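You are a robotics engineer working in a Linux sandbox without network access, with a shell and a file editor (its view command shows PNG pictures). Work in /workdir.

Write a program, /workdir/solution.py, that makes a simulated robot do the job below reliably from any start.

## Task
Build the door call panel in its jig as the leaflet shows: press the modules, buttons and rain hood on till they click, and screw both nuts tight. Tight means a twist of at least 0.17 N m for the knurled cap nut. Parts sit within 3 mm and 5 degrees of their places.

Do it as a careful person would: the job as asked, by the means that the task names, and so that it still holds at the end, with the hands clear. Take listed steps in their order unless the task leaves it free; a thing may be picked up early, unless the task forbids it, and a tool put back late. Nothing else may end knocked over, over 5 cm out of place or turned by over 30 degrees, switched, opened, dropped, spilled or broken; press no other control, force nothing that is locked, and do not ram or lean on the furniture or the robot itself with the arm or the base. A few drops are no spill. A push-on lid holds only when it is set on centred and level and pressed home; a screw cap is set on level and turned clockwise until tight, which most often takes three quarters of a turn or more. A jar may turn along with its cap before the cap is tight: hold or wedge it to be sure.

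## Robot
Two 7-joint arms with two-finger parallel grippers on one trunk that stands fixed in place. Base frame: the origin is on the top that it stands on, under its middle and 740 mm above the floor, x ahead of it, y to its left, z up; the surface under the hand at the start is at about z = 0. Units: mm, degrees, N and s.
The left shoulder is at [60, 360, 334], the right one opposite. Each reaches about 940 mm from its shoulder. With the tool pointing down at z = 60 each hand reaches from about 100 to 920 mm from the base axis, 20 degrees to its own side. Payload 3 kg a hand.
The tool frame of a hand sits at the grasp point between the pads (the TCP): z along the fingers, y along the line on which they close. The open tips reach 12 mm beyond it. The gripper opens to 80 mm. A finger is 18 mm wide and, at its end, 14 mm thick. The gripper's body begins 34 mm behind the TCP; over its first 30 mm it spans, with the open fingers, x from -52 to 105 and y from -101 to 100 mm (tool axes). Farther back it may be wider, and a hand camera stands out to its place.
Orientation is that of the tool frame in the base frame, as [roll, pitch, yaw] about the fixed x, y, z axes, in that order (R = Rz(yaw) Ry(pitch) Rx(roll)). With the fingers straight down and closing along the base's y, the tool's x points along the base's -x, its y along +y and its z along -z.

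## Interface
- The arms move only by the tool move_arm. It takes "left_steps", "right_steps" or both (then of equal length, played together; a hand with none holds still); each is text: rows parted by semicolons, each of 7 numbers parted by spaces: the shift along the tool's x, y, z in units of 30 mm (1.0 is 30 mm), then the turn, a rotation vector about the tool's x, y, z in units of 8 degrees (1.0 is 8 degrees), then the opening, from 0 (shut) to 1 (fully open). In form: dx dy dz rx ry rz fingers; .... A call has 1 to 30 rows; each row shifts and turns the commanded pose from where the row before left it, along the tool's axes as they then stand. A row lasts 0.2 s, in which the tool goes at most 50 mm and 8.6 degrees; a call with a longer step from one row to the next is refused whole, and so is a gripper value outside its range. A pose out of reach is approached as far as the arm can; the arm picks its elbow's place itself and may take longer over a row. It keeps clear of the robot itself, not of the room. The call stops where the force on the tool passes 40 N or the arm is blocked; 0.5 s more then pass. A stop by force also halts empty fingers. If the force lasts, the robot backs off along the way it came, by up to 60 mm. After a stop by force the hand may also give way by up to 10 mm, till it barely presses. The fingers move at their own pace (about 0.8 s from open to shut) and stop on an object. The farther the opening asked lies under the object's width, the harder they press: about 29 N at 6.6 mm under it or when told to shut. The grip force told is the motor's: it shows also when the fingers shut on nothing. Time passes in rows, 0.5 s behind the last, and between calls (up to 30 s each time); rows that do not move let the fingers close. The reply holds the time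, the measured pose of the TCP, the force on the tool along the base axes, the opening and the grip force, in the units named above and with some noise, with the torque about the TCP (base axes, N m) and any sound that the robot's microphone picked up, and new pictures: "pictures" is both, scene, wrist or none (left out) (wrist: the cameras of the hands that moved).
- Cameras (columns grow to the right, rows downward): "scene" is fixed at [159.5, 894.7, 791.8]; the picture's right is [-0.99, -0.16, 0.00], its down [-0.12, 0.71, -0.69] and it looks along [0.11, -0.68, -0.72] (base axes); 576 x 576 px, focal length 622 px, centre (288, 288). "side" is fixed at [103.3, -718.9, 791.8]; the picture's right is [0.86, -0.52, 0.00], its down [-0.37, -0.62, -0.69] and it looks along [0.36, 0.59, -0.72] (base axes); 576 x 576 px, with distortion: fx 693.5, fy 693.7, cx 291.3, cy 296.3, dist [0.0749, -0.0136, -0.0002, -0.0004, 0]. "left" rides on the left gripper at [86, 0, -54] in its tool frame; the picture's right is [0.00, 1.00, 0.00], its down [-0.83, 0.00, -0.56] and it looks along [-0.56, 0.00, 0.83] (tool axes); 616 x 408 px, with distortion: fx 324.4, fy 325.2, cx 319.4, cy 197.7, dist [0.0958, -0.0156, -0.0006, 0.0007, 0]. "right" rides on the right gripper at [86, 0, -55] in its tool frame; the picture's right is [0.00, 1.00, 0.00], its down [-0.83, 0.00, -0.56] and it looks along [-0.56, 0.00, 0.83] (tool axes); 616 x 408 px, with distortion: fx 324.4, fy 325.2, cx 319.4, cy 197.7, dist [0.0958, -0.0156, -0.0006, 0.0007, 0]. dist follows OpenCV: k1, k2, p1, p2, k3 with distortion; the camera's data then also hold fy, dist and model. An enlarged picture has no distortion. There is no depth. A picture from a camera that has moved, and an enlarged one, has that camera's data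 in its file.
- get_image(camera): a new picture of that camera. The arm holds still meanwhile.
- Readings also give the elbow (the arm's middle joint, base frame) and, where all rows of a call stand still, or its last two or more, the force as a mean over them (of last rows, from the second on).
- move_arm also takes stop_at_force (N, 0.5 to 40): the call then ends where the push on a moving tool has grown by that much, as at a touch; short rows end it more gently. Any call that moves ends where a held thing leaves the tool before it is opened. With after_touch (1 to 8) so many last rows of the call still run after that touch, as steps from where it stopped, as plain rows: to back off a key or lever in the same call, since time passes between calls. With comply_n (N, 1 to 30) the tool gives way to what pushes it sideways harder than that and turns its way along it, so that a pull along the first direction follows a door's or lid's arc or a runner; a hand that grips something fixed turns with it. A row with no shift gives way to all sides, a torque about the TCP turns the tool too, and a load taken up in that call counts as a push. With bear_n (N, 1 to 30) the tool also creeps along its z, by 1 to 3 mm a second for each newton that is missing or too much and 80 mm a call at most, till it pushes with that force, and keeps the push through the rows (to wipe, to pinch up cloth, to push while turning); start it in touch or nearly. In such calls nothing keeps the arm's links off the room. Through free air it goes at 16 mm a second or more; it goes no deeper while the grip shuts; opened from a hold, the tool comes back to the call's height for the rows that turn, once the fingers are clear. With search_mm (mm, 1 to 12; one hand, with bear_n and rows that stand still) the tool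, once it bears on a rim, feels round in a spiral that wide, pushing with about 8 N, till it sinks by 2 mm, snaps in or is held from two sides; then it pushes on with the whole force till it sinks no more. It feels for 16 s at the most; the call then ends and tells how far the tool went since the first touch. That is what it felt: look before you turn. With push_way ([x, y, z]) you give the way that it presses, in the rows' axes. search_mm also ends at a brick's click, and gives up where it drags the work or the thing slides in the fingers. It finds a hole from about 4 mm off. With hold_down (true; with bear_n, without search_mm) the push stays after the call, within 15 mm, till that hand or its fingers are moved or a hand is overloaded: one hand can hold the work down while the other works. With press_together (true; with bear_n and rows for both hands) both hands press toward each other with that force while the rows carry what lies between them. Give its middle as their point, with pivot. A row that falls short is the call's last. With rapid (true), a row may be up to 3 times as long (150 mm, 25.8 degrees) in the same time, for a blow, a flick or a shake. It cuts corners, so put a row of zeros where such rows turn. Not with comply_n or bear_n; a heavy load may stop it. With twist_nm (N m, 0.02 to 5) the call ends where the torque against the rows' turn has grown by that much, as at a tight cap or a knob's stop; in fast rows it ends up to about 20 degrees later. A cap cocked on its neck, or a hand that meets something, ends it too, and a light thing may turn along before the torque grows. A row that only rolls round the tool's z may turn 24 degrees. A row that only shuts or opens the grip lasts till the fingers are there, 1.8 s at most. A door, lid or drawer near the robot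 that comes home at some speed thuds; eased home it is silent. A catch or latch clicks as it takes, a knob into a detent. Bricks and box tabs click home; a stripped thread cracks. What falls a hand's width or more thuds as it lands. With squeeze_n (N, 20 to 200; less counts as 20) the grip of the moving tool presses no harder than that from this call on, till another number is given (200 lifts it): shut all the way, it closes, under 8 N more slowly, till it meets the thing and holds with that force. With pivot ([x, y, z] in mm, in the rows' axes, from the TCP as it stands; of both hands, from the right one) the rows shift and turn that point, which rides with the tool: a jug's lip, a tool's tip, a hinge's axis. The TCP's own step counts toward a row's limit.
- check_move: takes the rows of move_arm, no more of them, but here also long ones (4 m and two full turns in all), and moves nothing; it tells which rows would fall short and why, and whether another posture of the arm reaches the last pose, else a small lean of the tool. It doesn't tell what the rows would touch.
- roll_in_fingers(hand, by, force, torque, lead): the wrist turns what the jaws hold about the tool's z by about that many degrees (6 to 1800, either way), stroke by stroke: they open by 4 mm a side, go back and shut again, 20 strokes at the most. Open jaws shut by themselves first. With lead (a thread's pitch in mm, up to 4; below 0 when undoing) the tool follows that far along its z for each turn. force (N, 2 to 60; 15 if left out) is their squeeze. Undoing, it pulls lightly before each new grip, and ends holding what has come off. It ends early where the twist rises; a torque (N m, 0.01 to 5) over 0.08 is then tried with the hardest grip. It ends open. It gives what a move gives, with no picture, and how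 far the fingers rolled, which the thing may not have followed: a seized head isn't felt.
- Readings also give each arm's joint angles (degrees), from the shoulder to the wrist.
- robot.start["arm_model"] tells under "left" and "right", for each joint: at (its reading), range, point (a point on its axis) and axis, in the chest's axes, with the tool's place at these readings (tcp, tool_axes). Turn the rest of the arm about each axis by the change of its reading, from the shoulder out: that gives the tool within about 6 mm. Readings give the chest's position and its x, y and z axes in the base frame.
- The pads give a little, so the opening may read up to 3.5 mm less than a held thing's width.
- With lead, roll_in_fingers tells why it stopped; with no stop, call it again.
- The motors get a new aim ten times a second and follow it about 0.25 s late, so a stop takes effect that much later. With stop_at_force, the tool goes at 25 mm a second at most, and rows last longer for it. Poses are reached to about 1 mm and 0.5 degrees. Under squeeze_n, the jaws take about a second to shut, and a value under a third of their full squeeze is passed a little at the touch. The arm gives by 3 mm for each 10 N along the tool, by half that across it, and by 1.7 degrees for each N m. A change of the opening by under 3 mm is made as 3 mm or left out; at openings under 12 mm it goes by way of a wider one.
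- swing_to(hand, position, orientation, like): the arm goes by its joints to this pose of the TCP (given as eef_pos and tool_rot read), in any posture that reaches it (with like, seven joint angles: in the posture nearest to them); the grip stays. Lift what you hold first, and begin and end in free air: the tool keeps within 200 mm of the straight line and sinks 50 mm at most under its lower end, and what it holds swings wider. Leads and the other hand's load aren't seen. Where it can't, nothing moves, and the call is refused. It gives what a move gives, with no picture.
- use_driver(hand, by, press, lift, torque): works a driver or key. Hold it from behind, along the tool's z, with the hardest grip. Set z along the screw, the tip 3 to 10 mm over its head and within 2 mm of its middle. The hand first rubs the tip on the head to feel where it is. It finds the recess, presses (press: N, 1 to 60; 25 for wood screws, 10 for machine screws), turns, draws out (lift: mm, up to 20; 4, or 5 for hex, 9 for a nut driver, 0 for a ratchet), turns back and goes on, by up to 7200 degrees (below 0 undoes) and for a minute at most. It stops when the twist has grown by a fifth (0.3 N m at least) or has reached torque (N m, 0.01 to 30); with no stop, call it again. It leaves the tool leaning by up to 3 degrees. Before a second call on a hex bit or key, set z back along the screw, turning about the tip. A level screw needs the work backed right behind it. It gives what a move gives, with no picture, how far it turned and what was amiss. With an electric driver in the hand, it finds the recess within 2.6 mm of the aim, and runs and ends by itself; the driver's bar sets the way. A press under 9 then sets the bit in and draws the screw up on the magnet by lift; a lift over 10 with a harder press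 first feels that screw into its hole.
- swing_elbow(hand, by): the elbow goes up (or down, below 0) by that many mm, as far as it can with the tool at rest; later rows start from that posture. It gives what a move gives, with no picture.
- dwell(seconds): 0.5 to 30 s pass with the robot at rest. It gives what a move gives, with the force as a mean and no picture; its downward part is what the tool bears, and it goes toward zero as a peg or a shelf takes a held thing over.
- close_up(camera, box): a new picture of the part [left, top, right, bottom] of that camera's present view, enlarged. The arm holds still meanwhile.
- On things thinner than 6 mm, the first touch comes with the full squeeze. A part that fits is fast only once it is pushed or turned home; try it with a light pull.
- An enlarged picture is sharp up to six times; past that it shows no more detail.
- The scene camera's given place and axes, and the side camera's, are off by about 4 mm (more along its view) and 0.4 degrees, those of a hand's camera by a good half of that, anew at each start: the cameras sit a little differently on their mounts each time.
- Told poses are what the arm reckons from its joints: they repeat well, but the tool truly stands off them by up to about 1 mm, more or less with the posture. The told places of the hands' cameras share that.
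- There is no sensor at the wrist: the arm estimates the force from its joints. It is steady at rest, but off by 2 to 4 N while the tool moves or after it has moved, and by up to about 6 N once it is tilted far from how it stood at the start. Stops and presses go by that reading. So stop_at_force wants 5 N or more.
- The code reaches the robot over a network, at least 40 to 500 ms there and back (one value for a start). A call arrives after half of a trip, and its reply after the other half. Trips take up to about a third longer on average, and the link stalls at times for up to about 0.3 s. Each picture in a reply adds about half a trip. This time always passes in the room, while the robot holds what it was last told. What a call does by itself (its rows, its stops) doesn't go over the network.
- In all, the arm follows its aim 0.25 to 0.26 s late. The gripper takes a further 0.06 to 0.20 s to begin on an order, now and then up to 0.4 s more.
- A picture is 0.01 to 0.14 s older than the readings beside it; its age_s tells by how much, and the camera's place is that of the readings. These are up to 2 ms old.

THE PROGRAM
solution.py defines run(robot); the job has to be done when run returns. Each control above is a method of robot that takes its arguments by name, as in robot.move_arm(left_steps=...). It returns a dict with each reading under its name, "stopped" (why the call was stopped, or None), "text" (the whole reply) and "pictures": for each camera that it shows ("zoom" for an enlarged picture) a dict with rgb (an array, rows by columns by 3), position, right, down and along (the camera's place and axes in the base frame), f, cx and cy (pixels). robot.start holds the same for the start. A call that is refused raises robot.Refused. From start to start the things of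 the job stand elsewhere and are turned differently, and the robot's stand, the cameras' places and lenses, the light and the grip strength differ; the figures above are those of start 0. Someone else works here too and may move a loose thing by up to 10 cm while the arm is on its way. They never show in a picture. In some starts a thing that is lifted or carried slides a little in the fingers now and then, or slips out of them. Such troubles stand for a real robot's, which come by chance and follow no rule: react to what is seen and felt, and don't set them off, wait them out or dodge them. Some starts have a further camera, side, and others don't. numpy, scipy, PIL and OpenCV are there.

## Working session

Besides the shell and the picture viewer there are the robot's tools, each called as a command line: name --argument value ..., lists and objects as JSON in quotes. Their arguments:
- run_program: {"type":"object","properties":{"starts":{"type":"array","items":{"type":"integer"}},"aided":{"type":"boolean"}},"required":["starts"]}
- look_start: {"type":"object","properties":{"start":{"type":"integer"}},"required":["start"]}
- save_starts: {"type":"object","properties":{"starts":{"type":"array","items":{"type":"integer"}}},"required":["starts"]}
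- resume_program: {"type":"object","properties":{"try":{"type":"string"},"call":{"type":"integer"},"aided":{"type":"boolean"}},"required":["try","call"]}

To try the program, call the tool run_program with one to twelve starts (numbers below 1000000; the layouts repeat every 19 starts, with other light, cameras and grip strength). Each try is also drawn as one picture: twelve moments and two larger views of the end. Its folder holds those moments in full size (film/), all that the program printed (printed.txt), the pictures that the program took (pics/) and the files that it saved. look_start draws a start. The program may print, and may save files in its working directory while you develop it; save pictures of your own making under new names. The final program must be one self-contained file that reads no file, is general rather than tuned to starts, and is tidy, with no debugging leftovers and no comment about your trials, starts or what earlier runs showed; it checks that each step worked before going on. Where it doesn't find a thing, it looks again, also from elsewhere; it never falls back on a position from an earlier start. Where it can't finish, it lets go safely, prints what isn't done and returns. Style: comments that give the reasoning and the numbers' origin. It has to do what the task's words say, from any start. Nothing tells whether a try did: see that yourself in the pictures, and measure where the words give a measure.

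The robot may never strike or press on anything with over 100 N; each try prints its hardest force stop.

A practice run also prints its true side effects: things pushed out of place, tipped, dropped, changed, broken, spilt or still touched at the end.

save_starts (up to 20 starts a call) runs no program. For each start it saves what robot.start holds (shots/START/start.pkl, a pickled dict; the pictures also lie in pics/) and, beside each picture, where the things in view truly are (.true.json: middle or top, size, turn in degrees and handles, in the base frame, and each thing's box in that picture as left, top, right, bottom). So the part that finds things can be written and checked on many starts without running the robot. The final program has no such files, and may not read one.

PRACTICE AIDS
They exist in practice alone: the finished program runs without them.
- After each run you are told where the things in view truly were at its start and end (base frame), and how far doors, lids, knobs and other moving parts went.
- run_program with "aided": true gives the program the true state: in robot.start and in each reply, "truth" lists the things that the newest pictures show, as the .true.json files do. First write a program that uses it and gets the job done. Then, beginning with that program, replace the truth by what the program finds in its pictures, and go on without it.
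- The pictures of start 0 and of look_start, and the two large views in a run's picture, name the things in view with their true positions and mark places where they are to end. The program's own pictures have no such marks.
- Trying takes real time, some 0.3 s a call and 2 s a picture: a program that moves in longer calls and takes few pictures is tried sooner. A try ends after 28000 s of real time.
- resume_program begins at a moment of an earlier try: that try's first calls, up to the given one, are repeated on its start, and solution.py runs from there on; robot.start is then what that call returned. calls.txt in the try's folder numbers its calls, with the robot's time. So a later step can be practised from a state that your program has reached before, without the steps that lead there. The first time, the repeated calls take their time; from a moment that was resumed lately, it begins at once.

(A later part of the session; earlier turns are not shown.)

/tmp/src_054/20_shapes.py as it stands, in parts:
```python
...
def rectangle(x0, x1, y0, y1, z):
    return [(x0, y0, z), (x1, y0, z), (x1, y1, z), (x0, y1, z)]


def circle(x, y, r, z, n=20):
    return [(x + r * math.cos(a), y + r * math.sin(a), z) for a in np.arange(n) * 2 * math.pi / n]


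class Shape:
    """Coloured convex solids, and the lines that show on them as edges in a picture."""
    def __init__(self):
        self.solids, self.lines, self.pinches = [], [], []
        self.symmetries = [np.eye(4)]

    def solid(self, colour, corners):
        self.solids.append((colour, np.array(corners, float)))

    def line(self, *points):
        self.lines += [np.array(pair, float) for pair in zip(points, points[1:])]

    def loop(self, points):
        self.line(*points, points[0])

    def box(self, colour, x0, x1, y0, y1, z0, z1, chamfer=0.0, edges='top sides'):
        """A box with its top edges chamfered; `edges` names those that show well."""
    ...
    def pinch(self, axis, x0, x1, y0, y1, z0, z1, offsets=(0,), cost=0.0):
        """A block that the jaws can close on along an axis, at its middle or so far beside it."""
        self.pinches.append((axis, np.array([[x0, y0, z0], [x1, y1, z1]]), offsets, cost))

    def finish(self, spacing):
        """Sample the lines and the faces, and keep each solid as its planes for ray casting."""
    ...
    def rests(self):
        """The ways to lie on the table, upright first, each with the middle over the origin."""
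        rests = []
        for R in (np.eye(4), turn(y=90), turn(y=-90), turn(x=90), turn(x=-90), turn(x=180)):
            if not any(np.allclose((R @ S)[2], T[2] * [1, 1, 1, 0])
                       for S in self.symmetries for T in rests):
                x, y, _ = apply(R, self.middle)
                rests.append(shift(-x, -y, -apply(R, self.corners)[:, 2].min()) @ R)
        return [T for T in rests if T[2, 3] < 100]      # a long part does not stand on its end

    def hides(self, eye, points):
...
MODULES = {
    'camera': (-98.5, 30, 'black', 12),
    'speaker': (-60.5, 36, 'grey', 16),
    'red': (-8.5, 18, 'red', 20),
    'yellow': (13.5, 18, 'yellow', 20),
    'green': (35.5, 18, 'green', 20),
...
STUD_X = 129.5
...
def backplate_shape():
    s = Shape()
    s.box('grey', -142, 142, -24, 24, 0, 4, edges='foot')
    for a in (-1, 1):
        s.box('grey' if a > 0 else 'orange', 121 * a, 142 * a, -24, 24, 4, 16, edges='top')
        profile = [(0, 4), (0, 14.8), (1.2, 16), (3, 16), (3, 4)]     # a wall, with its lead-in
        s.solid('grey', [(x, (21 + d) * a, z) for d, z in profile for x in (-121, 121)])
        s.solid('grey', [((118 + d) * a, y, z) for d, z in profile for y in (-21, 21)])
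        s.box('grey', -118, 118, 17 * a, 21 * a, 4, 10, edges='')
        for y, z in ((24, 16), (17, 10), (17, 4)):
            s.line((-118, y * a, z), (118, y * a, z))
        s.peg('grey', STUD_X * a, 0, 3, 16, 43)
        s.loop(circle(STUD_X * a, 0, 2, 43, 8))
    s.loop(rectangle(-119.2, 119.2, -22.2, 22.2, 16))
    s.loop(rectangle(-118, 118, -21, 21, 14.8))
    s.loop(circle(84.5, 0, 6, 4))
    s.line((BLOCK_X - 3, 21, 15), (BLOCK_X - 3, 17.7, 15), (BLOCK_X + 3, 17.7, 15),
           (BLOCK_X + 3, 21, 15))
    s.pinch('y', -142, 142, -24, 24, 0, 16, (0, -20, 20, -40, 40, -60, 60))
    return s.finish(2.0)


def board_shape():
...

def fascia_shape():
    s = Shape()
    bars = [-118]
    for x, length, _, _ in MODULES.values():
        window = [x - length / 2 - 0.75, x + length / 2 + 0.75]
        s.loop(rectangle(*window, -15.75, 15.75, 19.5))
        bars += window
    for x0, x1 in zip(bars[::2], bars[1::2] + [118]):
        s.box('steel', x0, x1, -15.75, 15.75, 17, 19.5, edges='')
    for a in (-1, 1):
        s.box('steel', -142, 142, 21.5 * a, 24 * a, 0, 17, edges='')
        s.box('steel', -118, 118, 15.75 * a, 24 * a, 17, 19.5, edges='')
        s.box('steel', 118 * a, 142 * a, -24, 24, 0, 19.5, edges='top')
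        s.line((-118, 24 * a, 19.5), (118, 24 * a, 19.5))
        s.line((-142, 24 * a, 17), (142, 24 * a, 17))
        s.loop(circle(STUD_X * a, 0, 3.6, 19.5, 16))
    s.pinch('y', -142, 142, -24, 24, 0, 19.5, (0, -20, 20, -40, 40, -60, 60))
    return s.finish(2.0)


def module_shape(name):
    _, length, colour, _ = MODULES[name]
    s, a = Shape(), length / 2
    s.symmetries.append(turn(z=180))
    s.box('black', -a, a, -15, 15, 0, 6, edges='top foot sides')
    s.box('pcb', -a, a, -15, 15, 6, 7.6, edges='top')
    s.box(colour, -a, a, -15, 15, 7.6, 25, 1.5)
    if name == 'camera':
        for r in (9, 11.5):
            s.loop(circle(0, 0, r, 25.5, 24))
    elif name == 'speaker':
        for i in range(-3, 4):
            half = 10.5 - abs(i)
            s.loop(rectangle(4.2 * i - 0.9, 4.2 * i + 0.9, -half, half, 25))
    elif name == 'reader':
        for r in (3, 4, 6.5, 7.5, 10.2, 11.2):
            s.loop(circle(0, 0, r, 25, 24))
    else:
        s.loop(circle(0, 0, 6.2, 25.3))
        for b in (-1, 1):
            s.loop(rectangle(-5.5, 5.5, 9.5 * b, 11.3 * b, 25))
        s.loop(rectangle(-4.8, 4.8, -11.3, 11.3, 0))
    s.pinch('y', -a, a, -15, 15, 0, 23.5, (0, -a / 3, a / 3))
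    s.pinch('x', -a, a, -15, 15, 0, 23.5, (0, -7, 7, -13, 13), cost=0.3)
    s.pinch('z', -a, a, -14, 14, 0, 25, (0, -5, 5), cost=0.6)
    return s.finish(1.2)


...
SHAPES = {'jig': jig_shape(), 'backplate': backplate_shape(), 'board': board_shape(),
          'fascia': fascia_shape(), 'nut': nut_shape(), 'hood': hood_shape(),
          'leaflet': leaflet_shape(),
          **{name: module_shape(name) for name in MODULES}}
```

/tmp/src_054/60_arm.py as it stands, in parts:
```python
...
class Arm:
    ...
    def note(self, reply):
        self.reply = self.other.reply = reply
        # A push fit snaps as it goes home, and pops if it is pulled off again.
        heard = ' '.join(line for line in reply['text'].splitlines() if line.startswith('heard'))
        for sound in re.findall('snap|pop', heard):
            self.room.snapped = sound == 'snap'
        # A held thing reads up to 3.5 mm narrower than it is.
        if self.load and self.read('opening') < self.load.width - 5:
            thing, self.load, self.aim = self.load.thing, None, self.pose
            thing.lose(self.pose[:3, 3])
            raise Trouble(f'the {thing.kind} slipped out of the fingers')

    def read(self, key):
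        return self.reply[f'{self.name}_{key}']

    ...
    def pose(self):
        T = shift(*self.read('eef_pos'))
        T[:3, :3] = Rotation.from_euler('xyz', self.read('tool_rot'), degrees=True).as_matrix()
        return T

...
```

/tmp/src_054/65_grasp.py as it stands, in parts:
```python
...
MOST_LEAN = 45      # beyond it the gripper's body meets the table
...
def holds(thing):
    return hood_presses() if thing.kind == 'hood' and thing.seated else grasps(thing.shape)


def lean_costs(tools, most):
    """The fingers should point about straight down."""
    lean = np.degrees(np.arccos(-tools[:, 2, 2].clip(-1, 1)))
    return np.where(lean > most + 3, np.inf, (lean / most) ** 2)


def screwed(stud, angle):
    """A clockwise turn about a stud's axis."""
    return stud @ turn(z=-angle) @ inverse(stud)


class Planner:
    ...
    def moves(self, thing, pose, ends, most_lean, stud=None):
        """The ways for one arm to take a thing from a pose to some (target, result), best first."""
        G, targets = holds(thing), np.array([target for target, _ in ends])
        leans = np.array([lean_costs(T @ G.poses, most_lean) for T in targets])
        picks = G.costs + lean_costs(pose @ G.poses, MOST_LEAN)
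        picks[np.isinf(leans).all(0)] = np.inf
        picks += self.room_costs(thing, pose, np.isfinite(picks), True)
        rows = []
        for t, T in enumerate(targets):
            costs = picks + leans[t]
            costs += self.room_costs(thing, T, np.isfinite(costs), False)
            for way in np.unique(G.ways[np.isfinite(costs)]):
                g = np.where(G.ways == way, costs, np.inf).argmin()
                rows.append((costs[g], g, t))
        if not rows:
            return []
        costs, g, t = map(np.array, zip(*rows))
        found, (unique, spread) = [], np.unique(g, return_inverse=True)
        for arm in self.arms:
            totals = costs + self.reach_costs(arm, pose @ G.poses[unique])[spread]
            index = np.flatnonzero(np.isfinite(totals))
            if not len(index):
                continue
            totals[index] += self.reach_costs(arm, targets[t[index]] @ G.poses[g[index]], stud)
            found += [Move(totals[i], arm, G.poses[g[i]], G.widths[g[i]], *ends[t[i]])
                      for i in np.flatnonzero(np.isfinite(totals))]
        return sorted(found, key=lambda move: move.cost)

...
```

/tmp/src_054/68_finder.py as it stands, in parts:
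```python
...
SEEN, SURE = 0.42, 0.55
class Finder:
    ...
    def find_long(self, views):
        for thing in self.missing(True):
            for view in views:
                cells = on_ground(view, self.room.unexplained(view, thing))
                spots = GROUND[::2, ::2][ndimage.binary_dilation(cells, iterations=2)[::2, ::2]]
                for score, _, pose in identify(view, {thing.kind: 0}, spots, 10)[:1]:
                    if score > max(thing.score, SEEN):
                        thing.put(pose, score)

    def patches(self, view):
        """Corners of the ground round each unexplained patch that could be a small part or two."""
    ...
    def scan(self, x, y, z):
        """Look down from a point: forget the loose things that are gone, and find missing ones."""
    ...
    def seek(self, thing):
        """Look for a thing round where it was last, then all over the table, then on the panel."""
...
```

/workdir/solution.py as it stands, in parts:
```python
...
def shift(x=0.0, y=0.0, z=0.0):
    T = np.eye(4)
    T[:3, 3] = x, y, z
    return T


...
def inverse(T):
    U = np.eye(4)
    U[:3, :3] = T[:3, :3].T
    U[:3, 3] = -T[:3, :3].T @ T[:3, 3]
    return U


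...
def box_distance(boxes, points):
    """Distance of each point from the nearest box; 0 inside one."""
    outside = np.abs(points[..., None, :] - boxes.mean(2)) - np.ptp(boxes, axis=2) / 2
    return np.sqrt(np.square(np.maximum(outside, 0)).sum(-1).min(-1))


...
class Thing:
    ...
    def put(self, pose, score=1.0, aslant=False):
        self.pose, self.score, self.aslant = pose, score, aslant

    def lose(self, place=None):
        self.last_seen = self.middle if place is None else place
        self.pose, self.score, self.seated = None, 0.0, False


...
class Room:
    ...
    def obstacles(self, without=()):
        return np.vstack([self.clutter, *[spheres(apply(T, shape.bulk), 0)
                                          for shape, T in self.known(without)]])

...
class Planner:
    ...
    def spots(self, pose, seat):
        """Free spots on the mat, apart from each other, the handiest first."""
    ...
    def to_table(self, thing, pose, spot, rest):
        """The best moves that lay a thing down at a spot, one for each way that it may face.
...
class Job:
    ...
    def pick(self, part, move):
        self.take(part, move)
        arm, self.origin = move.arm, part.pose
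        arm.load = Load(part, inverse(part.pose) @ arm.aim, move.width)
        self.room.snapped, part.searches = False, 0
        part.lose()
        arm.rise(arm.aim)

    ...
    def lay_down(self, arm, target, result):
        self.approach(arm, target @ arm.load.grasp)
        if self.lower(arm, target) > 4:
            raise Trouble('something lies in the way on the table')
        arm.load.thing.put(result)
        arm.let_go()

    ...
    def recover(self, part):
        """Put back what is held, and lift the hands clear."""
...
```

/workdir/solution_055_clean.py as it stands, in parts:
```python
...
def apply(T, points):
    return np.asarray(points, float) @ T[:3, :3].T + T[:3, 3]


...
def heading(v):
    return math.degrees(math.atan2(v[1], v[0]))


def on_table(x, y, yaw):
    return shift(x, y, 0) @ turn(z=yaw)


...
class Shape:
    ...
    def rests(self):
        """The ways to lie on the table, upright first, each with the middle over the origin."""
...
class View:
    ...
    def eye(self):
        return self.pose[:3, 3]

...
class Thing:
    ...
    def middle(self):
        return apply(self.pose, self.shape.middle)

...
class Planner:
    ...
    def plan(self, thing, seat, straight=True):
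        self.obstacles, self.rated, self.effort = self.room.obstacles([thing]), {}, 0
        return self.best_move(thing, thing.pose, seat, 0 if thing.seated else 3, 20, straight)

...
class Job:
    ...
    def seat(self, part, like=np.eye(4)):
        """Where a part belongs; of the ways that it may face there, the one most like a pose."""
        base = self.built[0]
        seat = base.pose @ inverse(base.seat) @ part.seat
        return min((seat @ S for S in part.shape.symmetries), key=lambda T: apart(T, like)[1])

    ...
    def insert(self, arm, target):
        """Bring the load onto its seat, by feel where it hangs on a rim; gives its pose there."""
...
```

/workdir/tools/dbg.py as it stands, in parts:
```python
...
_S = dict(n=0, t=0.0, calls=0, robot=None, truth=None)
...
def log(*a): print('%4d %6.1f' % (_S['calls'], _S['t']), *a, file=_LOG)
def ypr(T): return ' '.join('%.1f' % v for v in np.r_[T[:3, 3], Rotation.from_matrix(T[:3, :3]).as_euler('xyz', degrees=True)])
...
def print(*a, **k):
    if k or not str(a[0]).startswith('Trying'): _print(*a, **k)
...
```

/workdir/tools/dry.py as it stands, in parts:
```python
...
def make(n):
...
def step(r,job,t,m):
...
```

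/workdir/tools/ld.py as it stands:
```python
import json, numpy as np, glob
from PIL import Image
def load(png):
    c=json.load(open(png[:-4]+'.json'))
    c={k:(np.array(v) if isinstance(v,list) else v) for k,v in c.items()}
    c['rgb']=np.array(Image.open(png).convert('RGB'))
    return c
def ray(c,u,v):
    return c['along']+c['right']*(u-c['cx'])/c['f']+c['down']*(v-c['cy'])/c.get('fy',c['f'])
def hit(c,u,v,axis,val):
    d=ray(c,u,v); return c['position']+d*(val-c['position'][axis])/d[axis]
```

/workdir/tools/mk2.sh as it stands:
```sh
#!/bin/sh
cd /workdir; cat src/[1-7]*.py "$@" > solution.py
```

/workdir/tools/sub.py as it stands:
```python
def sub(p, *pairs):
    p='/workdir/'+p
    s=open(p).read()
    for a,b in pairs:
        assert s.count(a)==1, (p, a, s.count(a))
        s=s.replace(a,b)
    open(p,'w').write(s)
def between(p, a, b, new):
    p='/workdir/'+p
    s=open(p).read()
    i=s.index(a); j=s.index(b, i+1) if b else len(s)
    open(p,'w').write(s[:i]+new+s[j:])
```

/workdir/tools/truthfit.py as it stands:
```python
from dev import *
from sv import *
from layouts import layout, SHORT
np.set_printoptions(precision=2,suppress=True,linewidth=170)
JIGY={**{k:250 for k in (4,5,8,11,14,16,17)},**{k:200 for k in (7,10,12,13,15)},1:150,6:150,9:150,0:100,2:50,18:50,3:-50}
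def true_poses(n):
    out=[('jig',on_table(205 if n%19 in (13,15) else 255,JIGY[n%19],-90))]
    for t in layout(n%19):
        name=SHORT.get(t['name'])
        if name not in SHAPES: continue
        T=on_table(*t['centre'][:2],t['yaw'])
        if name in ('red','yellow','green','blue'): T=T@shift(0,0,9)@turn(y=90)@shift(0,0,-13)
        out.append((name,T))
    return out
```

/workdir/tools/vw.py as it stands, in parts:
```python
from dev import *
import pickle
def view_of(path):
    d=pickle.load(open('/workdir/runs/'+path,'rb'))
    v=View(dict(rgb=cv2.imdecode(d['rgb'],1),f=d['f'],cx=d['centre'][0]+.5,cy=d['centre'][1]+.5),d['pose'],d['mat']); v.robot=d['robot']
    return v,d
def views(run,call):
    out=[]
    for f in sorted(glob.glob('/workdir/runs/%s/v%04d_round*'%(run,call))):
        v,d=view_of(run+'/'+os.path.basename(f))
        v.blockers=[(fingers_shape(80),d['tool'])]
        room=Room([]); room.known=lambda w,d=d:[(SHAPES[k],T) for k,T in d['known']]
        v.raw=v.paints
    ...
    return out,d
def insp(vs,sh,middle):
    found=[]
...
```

```bash
cd /workdir; grep -E "inspect|identify|reach|TROUBLE the fa|PLAN" runs/054_start4094/log.txt | awk '$1>730' | cut -c1-170 | head -24; cat tools/dev.py | head -20; cd tools; python3 - <<'E'
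from vw import *
ims=[]
for c in (791,834):
    vs,d=views('054_start4094',c)
    for v in vs:
        im=v.rgb; s=min(750/im.shape[1],500/im.shape[0]); im=cv2.resize(im,None,fx=s,fy=s); k=np.zeros((500,750,3),np.uint8); k[:im.shape[0],:im.shape[1]]=im; ims.append(k); print(v.rgb.shape)
cv2.imwrite('/tmp/m.png',np.vstack([np.hstack(ims[i:i+2]) for i in range(0,6,2)])[...,::-1])
E
```

```text
 734 1113.8 TROUBLE the fascia slipped out of the fingers
 753 1144.9   identify 224 0.53 fascia 376.6 135.9 0.9 0.0 -0.2 86.8 
 791 1209.3   inspect fascia 0.57 guess 376.6 135.9 0.9 0.0 -0.2 86.8 now 380.0 140.8 28.4 172.7 -2.2 -93.5
 791 1209.3 PLAN fascia cpu 107
 794 1223.1   identify 212 0.40 fascia 374.2 71.6 -1.1 0.0 -0.1 86.8 
 797 1225.7   identify 228 0.54 fascia 378.1 141.4 -2.2 -0.1 -0.1 -93.3 
 834 1287.7   inspect fascia 0.53 guess 378.1 141.4 -2.2 -0.1 -0.1 -93.3 now 378.1 141.4 -2.2 -0.1 -0.1 -93.3
 906 1418.6   inspect fascia 0.57 guess 377.9 141.6 16.2 -5.5 2.3 87.0 now 379.7 140.7 26.7 173.2 -1.9 -93.4
 906 1418.6 PLAN fascia cpu 127
 978 1551.5   inspect fascia 0.56 guess 379.0 140.2 11.5 -4.6 -0.7 -92.7 now 379.5 139.9 24.6 175.2 0.2 -93.2
 978 1551.5 PLAN fascia cpu 140
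 981 1565.1   identify 226 0.51 fascia 377.8 132.9 -0.2 -0.0 0.1 86.8 
1018 1624.7   inspect fascia 0.58 guess 377.8 132.9 -0.2 -0.0 0.1 86.8 now 374.7 140.3 29.4 -173.0 0.3 -93.2
1018 1624.7 PLAN fascia cpu 151
1022 1638.2   identify 215 0.42 fascia 374.1 73.0 0.0 0.0 -0.1 86.8 
1025 1641.0   identify 225 0.47 fascia 380.8 180.6 1.2 0.0 0.1 86.7 
1035 1650.4   inspect fascia 0.45 guess 380.8 180.6 1.2 0.0 0.1 86.7 now 380.8 180.6 1.2 0.0 0.1 86.7
1108 1783.4   inspect fascia 0.57 guess 377.8 139.2 10.7 -2.8 1.2 -93.4 now 374.2 140.5 30.3 -171.2 -0.6 -93.2
1108 1783.4 PLAN fascia cpu 171
1180 1922.9   inspect fascia 0.58 guess 378.7 137.1 14.1 -1.1 -1.7 -92.8 now 379.7 140.0 24.0 175.3 0.2 -93.2
1180 1922.9 PLAN fascia cpu 183
1183 1935.4   identify 233 0.40 fascia 373.5 68.5 -0.9 -0.0 0.0 86.7 
1185 1936.7   identify 49 0.63 nut 48.1 -90.8 0.1 0.0 -0.0 -22.1 | 0.25 hood
1188 1940.2   identify 229 0.50 fascia 378.7 149.3 0.0 -0.1 0.3 -93.3 
import sys, glob, json, os
sys.path.insert(0,'/workdir/tools')
from ld import load
for _f in sorted(glob.glob('/workdir/src/*.py')):
    exec(compile(open(_f).read(),_f,'exec'),globals())
from PIL import Image
def overlay(view, items, scale=1):
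    im=cv2.resize(view.rgb,None,fx=scale,fy=scale,interpolation=cv2.INTER_CUBIC)
    for shape,T in items:
        idx=view.visible(shape,T)
        for u,v in (view.project(apply(T,shape.points[idx]))+.5)*scale-.5:
            cv2.circle(im,(int(u*16),int(v*16)),14,(255,0,255),-1,cv2.LINE_AA,4)
    return im
def sheet(ims,out,cols,scale=1.0):
    ims=[cv2.resize(i,None,fx=scale,fy=scale,interpolation=cv2.INTER_AREA) for i in ims]
    w=max(i.shape[1] for i in ims); h=max(i.shape[0] for i in ims); rows=(len(ims)+cols-1)//cols
    M=np.zeros((h*rows,w*cols,3),np.uint8)
    for k,i in enumerate(ims): M[(k//cols)*h:(k//cols)*h+i.shape[0],(k%cols)*w:(k%cols)*w+i.shape[1]]=i
    Image.fromarray(M).save(out)
def fmt(T): return str(np.r_[T[:3,3],rotvec(T)].round(2).tolist())
(411, 616, 3)
(411, 616, 3)
(411, 616, 3)
(411, 616, 3)
(411, 616, 3)
(411, 616, 3)
```

View /tmp/m.png

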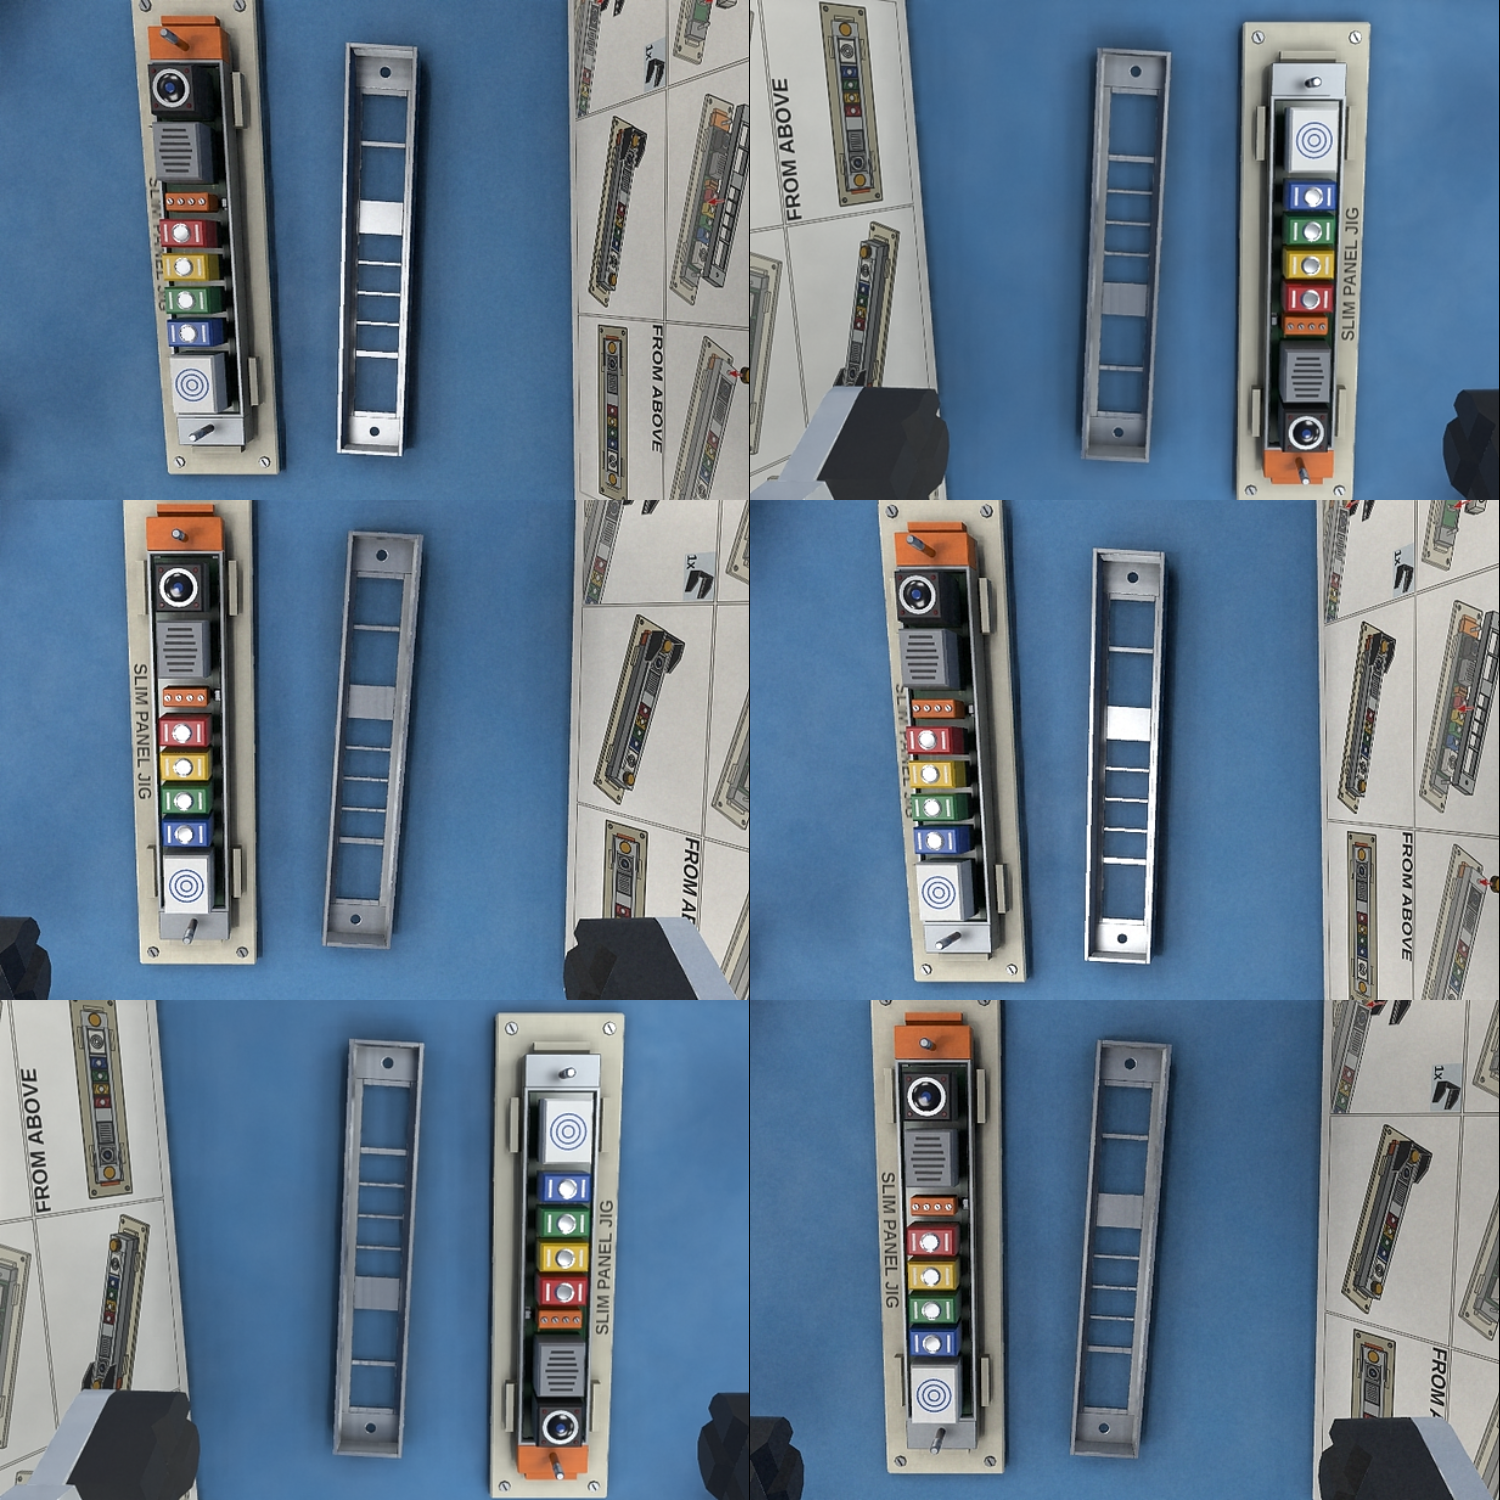

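```bash
cd /workdir/tools; cat > /tmp/e.py <<'E'
from sub import *
sub('src/20_shapes.py',
("""        self.symmetries = [np.eye(4)]

    def solid""","""        self.symmetries = [np.eye(4)]
        self.can_stand = False      # whether it stays on its end although it is long

    def solid"""),
("""        return [T for T in rests if T[2, 3] < 100]      # a long part does not stand on its end
""","""        return [T for T in rests if T[2, 3] < 100 or self.can_stand]
"""),
("""    s.pinch('y', -142, 142, -24, 24, 0, 16, (0, -20, 20, -40, 40, -60, 60))
""","""    s.pinch('y', -142, 142, -24, 24, 0, 16, (0, -20, 20, -40, 40, -60, 60))
    s.pinch('z', -142, 142, -24, 24, 0, 16, (0, -40, 40))
    s.can_stand = True
"""))
between('src/20_shapes.py',"def fascia_shape","def module_shape",'''def fascia_shape():
    """An open tray. Its underside's lines are set in by 0.25 mm, so as to show from below only."""
    s = Shape()
    bars = [-142]
    for x, length, _, _ in MODULES.values():
        x0, x1 = x - length / 2 - 0.75, x + length / 2 + 0.75
        s.loop(rectangle(x0, x1, -15.75, 15.75, 19.5))
        s.loop(rectangle(x0 - 0.25, x1 + 0.25, -16, 16, 17))
        bars += [x0, x1]
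    for x0, x1 in zip(bars[::2], bars[1::2] + [142]):
        s.box('steel', x0, x1, -15.75, 15.75, 17, 19.5, edges='')
    for a in (-1, 1):
        s.box('steel', -142, 142, 21.5 * a, 24 * a, 0, 17, edges='')
        s.box('steel', 139.5 * a, 142 * a, -21.5, 21.5, 0, 17, edges='')
        s.box('steel', -142, 142, 15.75 * a, 24 * a, 17, 19.5, edges='')
        s.loop(rectangle(118 * a, 142 * a, -24, 24, 19.5))
        s.line((-118, 24 * a, 19.5), (118, 24 * a, 19.5))
        s.line((-142, 24 * a, 17), (142, 24 * a, 17))
        s.loop(circle(STUD_X * a, 0, 3.6, 19.5, 16))
        s.loop(circle(STUD_X * a, 0, 3.6, 17, 16))
    for inset in (0.25, 2.25):
        s.loop(rectangle(inset - 142, 142 - inset, inset - 24, 24 - inset, 0))
    s.pinch('y', -142, 142, -24, 24, 0, 19.5, (0, -20, 20, -40, 40, -60, 60))
    s.pinch('z', -142, 142, -24, 24, 0, 19.5, (0, -40, 40))
    s.can_stand = True
    return s.finish(2.0)


''')
between('src/65_grasp.py',"def lean_costs","def screwed",'''def lean_costs(thing, pose, most):
    """The fingers should point about straight down, with the thing at a pose.

    A long part is turned over by way of standing on its end. The gripper's body clears it only
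    within 30 degrees of square, so the hand has to lean by 60 then.
    """
    if thing.shape.can_stand and abs(pose[2, 0]) > 0.9:
        most = 60
    lean = np.degrees(np.arccos(-(holds(thing).poses[:, :3, 2] @ pose[2, :3]).clip(-1, 1)))
    return np.where(lean > most + 3, np.inf, (lean / most) ** 2)


''')
sub('src/65_grasp.py',
("lean_costs(T @ G.poses, most_lean)","lean_costs(thing, T, most_lean)"),
("lean_costs(pose @ G.poses, MOST_LEAN)","lean_costs(thing, pose, MOST_LEAN)"))
sub('src/60_arm.py',
("""        # A held thing reads up to 3.5 mm narrower than it is.
        if self.load and self.read('opening') < self.load.width - 5:
""","""        # A held thing reads up to 3.5 mm narrower than it is, so only the reply misses a thin one.
        gone = 'left the tool' in reply['text']
        if self.load and (gone or self.read('opening') < self.load.width - 5):
"""))
E
python3 - < /tmp/e.py
for f in ../runs/0[45]*/log.txt; do grep -H "inspect fascia" $f | grep -v 4094 | cut -c1-170; done | head -12
cat > /tmp/t1.py <<'E'
import sys; sys.path.insert(0,'/workdir/tools')
from vw import *
from multiprocessing import Pool
def one(c):
    vs,d=views('054_start4094',c); sh=SHAPES['fascia']
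    f=insp(vs,sh,np.array([377,140,10.]))
    up=next((e for e in f if e[3][2,2]>.5),None)
    T=f[0][3]
    return c,'%.2f p%.2f s%.2f n%d'%(*f[0][:3],f[0][5]),apply(T,sh.middle).round(1),Rotation.from_matrix(T[:3,:3]).as_euler('xyz',degrees=True).round(1),'upright %.2f'%up[0]
for r in Pool(4).map(one,[791,834,906,978,1018,1108,1180,1225]): print(*r)
E
nproc; time python3 /tmp/t1.py
```

```text
../runs/048_start4044/log.txt: 957 1606.9   inspect fascia 0.73 guess 438.7 259.6 10.2 6.2 1.1 -90.3 now 439.6 260.5 1.1 0.5 0.5 -88.9
../runs/048_start4044/log.txt:1030 1737.3   inspect fascia 0.74 guess 460.7 286.6 38.2 -97.8 -4.1 91.5 now 439.2 261.5 0.3 0.6 0.3 -88.7
../runs/049_start4070/log.txt: 882 1386.8   inspect fascia 0.78 guess 441.0 270.3 0.1 0.0 -0.0 93.8 now 441.1 274.8 1.0 1.0 0.2 -86.2
2
791 0.68 p0.55 s0.71 n4645 [377.9 140.3  11.2] [-179.2    0.4  -93.3] upright 0.54
834 0.66 p0.53 s0.71 n4662 [377.9 140.5  10.9] [-179.6    0.2  -93.2] upright 0.54
906 0.69 p0.54 s0.74 n4656 [377.6 140.2  10.3] [-179.2    0.3  -93.2] upright 0.56
978 0.67 p0.53 s0.72 n4649 [377.8 140.1  11.5] [-179.4    0.2  -93.2] upright 0.53
1018 0.66 p0.54 s0.70 n4608 [378.  140.3  10.5] [-179.7    0.3  -93.2] upright 0.52
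1108 0.67 p0.56 s0.70 n4610 [377.7 140.2  11.2] [-179.8    0.2  -93.2] upright 0.53
1180 0.70 p0.55 s0.75 n4651 [378.1 140.2  10.4] [-179.2    0.2  -93.2] upright 0.56
1225 0.67 p0.52 s0.72 n4644 [378.  140.3  10.2] [-179.4    0.3  -93.2] upright 0.55
real	2m2.898s
user	4m2.772s
sys	0m0.739s
```

```bash
cd /workdir/tools; cat > /tmp/t1.py <<'E'
import sys; sys.path.insert(0,'/workdir/tools')
from vw import *
from multiprocessing import Pool
def one(a):
    vs,d=views(*a[:2]); sh=SHAPES['fascia']
    f=insp(vs,sh,np.array(a[2]))
    up=next((e for e in f if e[3][2,2]<.5),None)
    T=f[0][3]
    return a[1],'%.2f p%.2f s%.2f n%d'%(*f[0][:3],f[0][5]),apply(T,sh.middle).round(1),Rotation.from_matrix(T[:3,:3]).as_euler('xyz',degrees=True).round(1),'other %.2f'%up[0]
for r in Pool(2).map(one,[('048_start4044',957,(439,260,10.)),('048_start4044',1030,(439,260,10.)),('049_start4070',882,(441,273,10.))]): print(*r)
E
python3 /tmp/t1.py
cat > /tmp/t2.py <<'E'
import sys; sys.path.insert(0,'/workdir/tools')
from dry import *
from multiprocessing import Pool
def one(a):
    n,kind,k=a
    r,job=make(n); t=next(p for p in job.parts if p.kind==kind)
    for p in job.parts:
        if p is t: break
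        p.pose=job.seat(p); p.fitted=p.seated=True
    t.pose=on_table(*t.middle[:2],heading(t.pose[:3,0]))@t.shape.rests[k]
    out=[]; t0=time.process_time()
    for i in range(7):
        if t.fitted: break
        m=job.planner.plan(t,job.seat(t))
        if m.arm is None: out.append('NOPLAN'); break
        d='%s %.1f w%d x%d l%d/%d%s'%(m.arm.name[0],m.cost,m.width,m.grasp[0,3],lean(t.pose@m.grasp),lean(m.target@m.grasp),'' if m.result is None else '>(%d,%d)'%tuple(m.result[:2,3]))
        e=step(r,job,t,m); out.append(d+(' !!'+e if e else ''))
    return n,kind,k,'T%d'%(time.process_time()-t0),' | '.join(out)
for r in Pool(2).imap(one,[(n,'fascia',5) for n in range(0,19,2)]+[(n,'fascia',3+n%2) for n in (1,4,7,10)]+[(n,'backplate',3+n%2) for n in (1,4)]): print(*r,flush=True)
E
timeout 500 python3 /tmp/t2.py
```

```text
957 0.70 p0.54 s0.82 n2550 [439.5 260.4  10.9] [  0.5   0.5 -88.9] other 0.54
1030 0.69 p0.46 s0.90 n2642 [439.1 261.4  10.1] [  0.7   0.3 -88.7] other 0.57
882 0.63 p0.56 s0.71 n2558 [440.9 275.6  10.5] [-1.   0.2 93.8] other 0.53
0 fascia 5 T2 r 7.6 w48 x-5 l30/-60>(434,91) | r 3.1 w48 x-65 l60/-30
2 fascia 5 T3 l 9.4 w48 x67 l30/-60>(458,124) | l 3.7 w48 x65 l60/-30
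4 fascia 5 T9 l 10.0 w48 x-5 l30/-60>(434,171) | r 5.0 w48 x-65 l60/-30>(450,80) | r 0.5 w48 x0 l0/0
6 fascia 5 T3 l 8.3 w48 x-5 l30/-60>(454,151) | r 4.1 w48 x-65 l60/-30
8 fascia 5 T9 l 9.6 w48 x-5 l30/-60>(454,151) | r 5.2 w48 x-65 l60/-30>(490,80) | r 0.5 w48 x0 l0/0
10 fascia 5 T10 l 10.8 w48 x-5 l30/-60>(454,151) | r 5.8 w48 x-65 l60/-30>(410,80) | r 0.9 w48 x0 l0/0
12 fascia 5 T7 r 9.5 w48 x-5 l30/-60>(474,151) | r 6.4 w48 x-65 l60/-30>(410,100) | r 0.9 w48 x0 l0/0
14 fascia 5 T9 l 10.0 w48 x-5 l30/-60>(454,151) | r 6.6 w48 x-65 l60/-30>(410,80) | r 0.7 w48 x0 l0/0
16 fascia 5 T10 l 10.7 w48 x-5 l30/-60>(434,151) | r 5.7 w48 x-66 l60/-30>(290,-20) | r 0.5 w48 x0 l0/0
18 fascia 5 T2 r 7.6 w48 x-5 l30/-60>(454,91) | r 3.1 w48 x-65 l60/-30
1 fascia 4 T4 l 8.4 w19 x-12 l30/-60>(458,155) | r 4.4 w48 x-65 l60/-30
4 fascia 3 T9 l 9.7 w19 x-12 l30/-60>(434,168) | l 5.2 w48 x-65 l60/-30>(530,60) | r 0.5 w48 x0 l0/0
7 fascia 4 T10 l 9.3 w19 x-12 l30/-60>(405,171) | l 5.7 w48 x-5 l-60/30>(470,120) | r 0.9 w48 x0 l0/0
10 fascia 3 T4 l 8.5 w19 x-12 l30/-60>(441,164) | r 4.0 w48 x-5 l-60/30
1 backplate 4 T2 r 8.2 w16 x-12 l30/-60>(370,78) | r 4.4 w48 x-6 l-60/30
4 backplate 3 T7 l 12.8 w16 x-65 l-45/45>(628,9) | r 6.9 w48 x-66 l60/-30>(610,-200) | r 0.9 w48 x0 l0/0
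```

```bash
cd /workdir/tools; cat > /tmp/e.py <<'E'
from sub import *
sub('src/68_finder.py',
("""                    if score > max(thing.score, SEEN):
                        thing.put(pose, score)

    def patches""","""                    if thing.kind == 'fascia' and thing.searches:
                        # It may have fallen, and from above it looks much the same either way up.
                        score = min(score, SURE - 0.05)
                    if score > max(thing.score, SEEN):
                        thing.put(pose, score)

    def patches"""))
E
python3 - < /tmp/e.py
cat > flip.py <<'E'


# ---- harness: lay the fascia the wrong way up first ----
def _lay(job, t, rest):
    P = job.planner
    for _ in range(4):
        if t.pose is None: job.finder.seek(t)
        P.obstacles, P.rated = job.room.obstacles([t]), {}
        ms = [m for spot in itertools.islice(P.spots(t.pose, job.seat(t) @ shift(0, 200, 0)), 12) for m in P.to_table(t, t.pose, spot, rest)[:1]
              if abs(rest[2, 0]) > .9 or box_distance(job.jig.shape.bounds, apply(inverse(job.jig.pose) @ m.result, t.shape.bulk)).min() > 40]
        m = min(ms, key=lambda m: m.cost)
        log('HARNESS', m.arm.name, 'cost %.1f w %.0f' % (m.cost, m.width), 'G', ypr(m.grasp), '->', ypr(m.result))
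        try:
            job.pick(t, m); job.lay_down(m.arm, m.target, m.result); return
        except job.troubles: job.recover(t)
_build = Job.build
def build(self):
    t = next(p for p in self.parts if p.kind == 'fascia')
    k = (5, 3, 5, 4)[int(abs(self.arms[0].lens['f']) * 10) % 4]
    _lay(self, t, t.shape.rests[1]); _lay(self, t, t.shape.rests[k])
    log('HARNESS done', k)
    if QUICK:
        t.lose()
        for _ in range(8):
            self.attempt(t, straight=False)
            if t.pose is not None and t.pose[2, 2] > .9: break
        self.finder.scan(*t.middle[:2], 450)
        return
    old = self.attempt
    def attempt(part, straight=True):
        if part is t and not _S.get('lost'): _S['lost'] = 1; t.lose()
        old(part, straight)
    self.attempt = attempt
    _build(self)
Job.build = build
E
echo "QUICK = True" > quick.py; cd ..; tools/mk2.sh tools/dbg.py tools/flip.py tools/quick.py; python3 -m pyflakes solution.py 2>/dev/null | head -5
```

```text
(no output)
```

run_program --starts '[4200,4201,4202,4203]' --aided true

```text
start 4200: the program crashed; ended at 996 s after 528 calls; force stops 0; side effects: none; picture: runs/056_start4200/film.png
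truly, at the start (base frame, mm): panel backplate middle [339.0, 197.0, 21.0], turned -95.0 degrees; long bus board middle [246.0, 518.0, 9.0], turned -19.0 degrees; panel fascia middle [460.0, 156.0, 10.0], turned 97.0 degrees; camera module middle [120.0, -23.0, 13.0], turned 123.0 degrees; speaker module middle [339.0, -88.0, 13.0], turned 51.0 degrees; red flat button middle [372.0, -188.0, 9.0], turned -35.0 degrees; yellow flat button middle [92.0, -154.0, 9.0], turned -126.0 degrees; green flat button middle [485.0, -287.0, 9.0], turned -26.0 degrees; blue flat button middle [305.0, -252.0, 9.0], turned -57.0 degrees; reader module middle [238.0, -162.0, 13.0], turned -54.0 degrees; knurled cap nut middle [238.0, -37.0, 7.0], turned 98.0 degrees; knurled cap nut middle [280.0, -95.0, 7.0], turned 159.0 degrees; rain hood middle [455.0, -220.0, 17.0], turned 174.0 degrees; sealed screw tub middle [696.0, -350.0, 32.0], turned -86.0 degrees; leaflet middle [642.0, 131.0, 133.0], turned -98.0 degrees; wire reel middle [686.0, -460.0, 24.0], turned -83.0 degrees
truly, at the end (base frame, mm): panel backplate middle [339.0, 197.0, 21.0], turned -95.0 degrees; long bus board middle [246.0, 518.0, 9.0], turned -19.0 degrees; panel fascia middle [483.0, 30.0, 10.0], turned 96.0 degrees; camera module middle [120.0, -23.0, 13.0], turned 123.0 degrees; speaker module middle [339.0, -88.0, 13.0], turned 51.0 degrees; red flat button middle [372.0, -188.0, 9.0], turned -35.0 degrees; yellow flat button middle [92.0, -154.0, 9.0], turned -126.0 degrees; green flat button middle [485.0, -287.0, 9.0], turned -26.0 degrees; blue flat button middle [305.0, -252.0, 9.0], turned -57.0 degrees; reader module middle [238.0, -162.0, 13.0], turned -54.0 degrees; knurled cap nut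 middle [238.0, -37.0, 7.0], turned 98.0 degrees; knurled cap nut middle [280.0, -95.0, 7.0], turned 159.0 degrees; rain hood middle [455.0, -220.0, 17.0], turned 174.0 degrees; leaflet middle [648.0, 130.0, 133.0], turned -97.0 degrees
Traceback (most recent call last):
  File "solution.py", line 2424, in run
    _run(Spy(robot)); log('END cpu %.0f' % time.process_time())
    ~~~~^^^^^^^^^^^^
  File "solution.py", line 2294, in run
    job.build()
    ~~~~~~~~~^^
  File "solution.py", line 2451, in build
    self.finder.scan(*t.middle[:2], 450)
                      ^^^^^^^^
  File "solution.py", line 1016, in middle
    return apply(self.pose, self.shape.middle)
  File "solution.py", line 54, in apply
    return np.asarray(points, float) @ T[:3, :3].T + T[:3, 3]
                                       ~^^^^^^^^
TypeError: 'NoneType' object is not subscriptable

start 4201: the program crashed; ended at 156 s after 91 calls; force stops 0; side effects: none; picture: runs/056_start4201/film.png
truly, at the start (base frame, mm): panel backplate middle [330.0, 84.0, 21.0], turned -90.0 degrees; long bus board middle [461.0, 369.0, 9.0], turned -9.0 degrees; panel fascia middle [471.0, 118.0, 10.0], turned -91.0 degrees; camera module middle [324.0, -313.0, 13.0], turned -162.0 degrees; speaker module middle [529.0, -307.0, 13.0], turned 99.0 degrees; red flat button middle [345.0, -129.0, 9.0], turned -70.0 degrees; yellow flat button middle [401.0, 20.0, 9.0], turned -20.0 degrees; green flat button middle [428.0, -281.0, 9.0], turned -62.0 degrees; blue flat button middle [472.0, -382.0, 9.0], turned -151.0 degrees; reader module middle [477.0, -178.0, 13.0], turned -149.0 degrees; knurled cap nut middle [403.0, -218.0, 7.0], turned -68.0 degrees; knurled cap nut middle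 [164.0, -16.0, 7.0], turned -79.0 degrees; rain hood middle [306.0, -222.0, 17.0], turned -94.0 degrees; leaflet middle [648.0, 35.0, 133.0], turned -87.0 degrees; sealed screw tub middle [696.0, -450.0, 32.0], turned -86.0 degrees; wire reel middle [686.0, -560.0, 24.0], turned -83.0 degrees
truly, at the end (base frame, mm): panel backplate middle [330.0, 84.0, 21.0], turned -90.0 degrees; long bus board middle [461.0, 369.0, 9.0], turned -9.0 degrees; panel fascia middle [191.0, -220.0, 142.0], turned -120.0 degrees; camera module middle [324.0, -313.0, 13.0], turned -162.0 degrees; speaker module middle [529.0, -307.0, 13.0], turned 99.0 degrees; red flat button middle [345.0, -129.0, 9.0], turned -70.0 degrees; yellow flat button middle [401.0, 20.0, 9.0], turned -20.0 degrees; green flat button middle [428.0, -281.0, 9.0], turned -62.0 degrees; blue flat button middle [472.0, -382.0, 9.0], turned -151.0 degrees; reader module middle [477.0, -178.0, 13.0], turned -149.0 degrees; knurled cap nut middle [403.0, -218.0, 7.0], turned -68.0 degrees; knurled cap nut middle [164.0, -16.0, 7.0], turned -79.0 degrees; rain hood middle [306.0, -222.0, 17.0], turned -94.0 degrees
Traceback (most recent call last):
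  File "solution.py", line 2424, in run
    _run(Spy(robot)); log('END cpu %.0f' % time.process_time())
    ~~~~^^^^^^^^^^^^
  File "solution.py", line 2294, in run
    job.build()
    ~~~~~~~~~^^
  File "solution.py", line 2444, in build
    _lay(self, t, t.shape.rests[1]); _lay(self, t, t.shape.rests[k])
                                     ~~~~^^^^^^^^^^^^^^^^^^^^^^^^^^^
  File "solution.py", line 2435, in _lay
    m = min(ms, key=lambda m: m.cost)
ValueError: min() iterable argument is empty

start 4202: the program ran to its end; ended at 868 s after 482 calls; force stops 0; side effects: none; picture: runs/056_start4202/film.png
truly, at the start (base frame, mm): panel backplate middle [388.0, 16.0, 21.0], turned -90.0 degrees; long bus board middle [171.0, 201.0, 9.0], turned 59.0 degrees; panel fascia middle [457.0, 119.0, 10.0], turned -92.0 degrees; camera module middle [445.0, -127.0, 13.0], turned 9.0 degrees; speaker module middle [191.0, -313.0, 13.0], turned 113.0 degrees; red flat button middle [467.0, -310.0, 9.0], turned 70.0 degrees; yellow flat button middle [385.0, -396.0, 9.0], turned -102.0 degrees; green flat button middle [172.0, -235.0, 9.0], turned -17.0 degrees; blue flat button middle [365.0, -215.0, 9.0], turned -162.0 degrees; reader module middle [486.0, -393.0, 13.0], turned 55.0 degrees; knurled cap nut middle [349.0, -313.0, 7.0], turned 65.0 degrees; knurled cap nut middle [441.0, -234.0, 7.0], turned 109.0 degrees; rain hood middle [247.0, -526.0, 17.0], turned -85.0 degrees; leaflet middle [645.0, -1.0, 133.0], turned -98.0 degrees; sealed screw tub middle [696.0, -550.0, 32.0], turned -86.0 degrees; wire reel middle [686.0, -660.0, 24.0], turned -83.0 degrees
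truly, at the end (base frame, mm): panel backplate middle [388.0, 16.0, 21.0], turned -90.0 degrees; long bus board middle [171.0, 201.0, 9.0], turned 59.0 degrees; panel fascia middle [524.0, -345.0, 22.0], turned -139.0 degrees; camera module middle [445.0, -127.0, 13.0], turned 9.0 degrees; speaker module middle [191.0, -313.0, 13.0], turned 113.0 degrees; red flat button middle [465.0, -308.0, 9.0], turned 66.0 degrees; yellow flat button middle [384.0, -395.0, 9.0], turned -101.0 degrees; green flat button middle [172.0, -235.0, 9.0], turned -17.0 degrees; blue flat button middle [365.0, -215.0, 9.0], turned -162.0 degrees; reader module middle [490.0, -395.0, 13.0], turned 54.0 degrees; knurled cap nut middle [349.0, -313.0, 7.0], turned 65.0 degrees; knurled cap nut middle [441.0, -234.0, 7.0], turned 109.0 degrees; rain hood middle [247.0, -526.0, 17.0], turned -85.0 degrees
Giving up: the fascia is not found.
Not done: backplate, board, camera, speaker, red, yellow, green, blue, reader, fascia, nut, nut, hood.

start 4203: the program crashed; ended at 537 s after 319 calls; force stops 0; side effects: none; picture: runs/056_start4203/film.png
truly, at the start (base frame, mm): panel backplate middle [356.0, 270.0, 21.0], turned -88.0 degrees; long bus board middle [169.0, 540.0, 9.0], turned -116.0 degrees; panel fascia middle [435.0, 274.0, 10.0], turned -88.0 degrees; camera module middle [513.0, -26.0, 13.0], turned 7.0 degrees; speaker module middle [205.0, -93.0, 13.0], turned -92.0 degrees; red flat button middle [155.0, 136.0, 9.0], turned -134.0 degrees; yellow flat button middle [440.0, -92.0, 9.0], turned 38.0 degrees; green flat button middle [517.0, 101.0, 9.0], turned 161.0 degrees; blue flat button middle [142.0, 36.0, 9.0], turned 104.0 degrees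; reader module middle [407.0, 65.0, 13.0], turned -173.0 degrees; knurled cap nut middle [38.0, -77.0, 7.0], turned 84.0 degrees; knurled cap nut middle [373.0, 7.0, 7.0], turned 46.0 degrees; rain hood middle [415.0, -176.0, 17.0], turned 96.0 degrees; leaflet middle [643.0, 364.0, 133.0], turned -97.0 degrees; sealed screw tub middle [696.0, -250.0, 32.0], turned -86.0 degrees; wire reel middle [686.0, -360.0, 24.0], turned -83.0 degrees
truly, at the end (base frame, mm): panel backplate middle [356.0, 270.0, 21.0], turned -88.0 degrees; long bus board middle [169.0, 540.0, 9.0], turned -116.0 degrees; panel fascia middle [471.0, 480.0, 142.0], turned -120.0 degrees; camera module middle [513.0, -26.0, 13.0], turned 7.0 degrees; speaker module middle [205.0, -93.0, 13.0], turned -92.0 degrees; red flat button middle [155.0, 136.0, 9.0], turned -134.0 degrees; yellow flat button middle [440.0, -92.0, 9.0], turned 38.0 degrees; green flat button middle [517.0, 101.0, 9.0], turned 161.0 degrees; blue flat button middle [142.0, 36.0, 9.0], turned 104.0 degrees; reader module middle [407.0, 65.0, 13.0], turned -173.0 degrees; knurled cap nut middle [38.0, -77.0, 7.0], turned 84.0 degrees; knurled cap nut middle [373.0, 7.0, 7.0], turned 46.0 degrees; rain hood middle [415.0, -176.0, 17.0], turned 96.0 degrees
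Traceback (most recent call last):
  File "solution.py", line 2424, in run
    _run(Spy(robot)); log('END cpu %.0f' % time.process_time())
    ~~~~^^^^^^^^^^^^
  File "solution.py", line 2294, in run
    job.build()
    ~~~~~~~~~^^
  File "solution.py", line 2444, in build
    _lay(self, t, t.shape.rests[1]); _lay(self, t, t.shape.rests[k])
                                     ~~~~^^^^^^^^^^^^^^^^^^^^^^^^^^^
  File "solution.py", line 2433, in _lay
    ms = [m for spot in itertools.islice(P.spots(t.pose, job.seat(t) @ shift(0, 200, 0)), 12) for m in P.to_table(t, t.pose, spot, rest)[:1]
                        ~~~~~~~~~~~~~~~~^^^^^^^^^^^^^^^^^^^^^^^^^^^^^^^^^^^^^^^^^^^^^^^^^^^^^
  File "solution.py", line 1668, in spots
    costs = np.maximum(90 - free, 0) / 20 + np.linalg.norm(cells - pose[:3, 3], axis=1) / 300
                                                                   ~~~~^^^^^^^
TypeError: 'NoneType' object is not subscriptable
```

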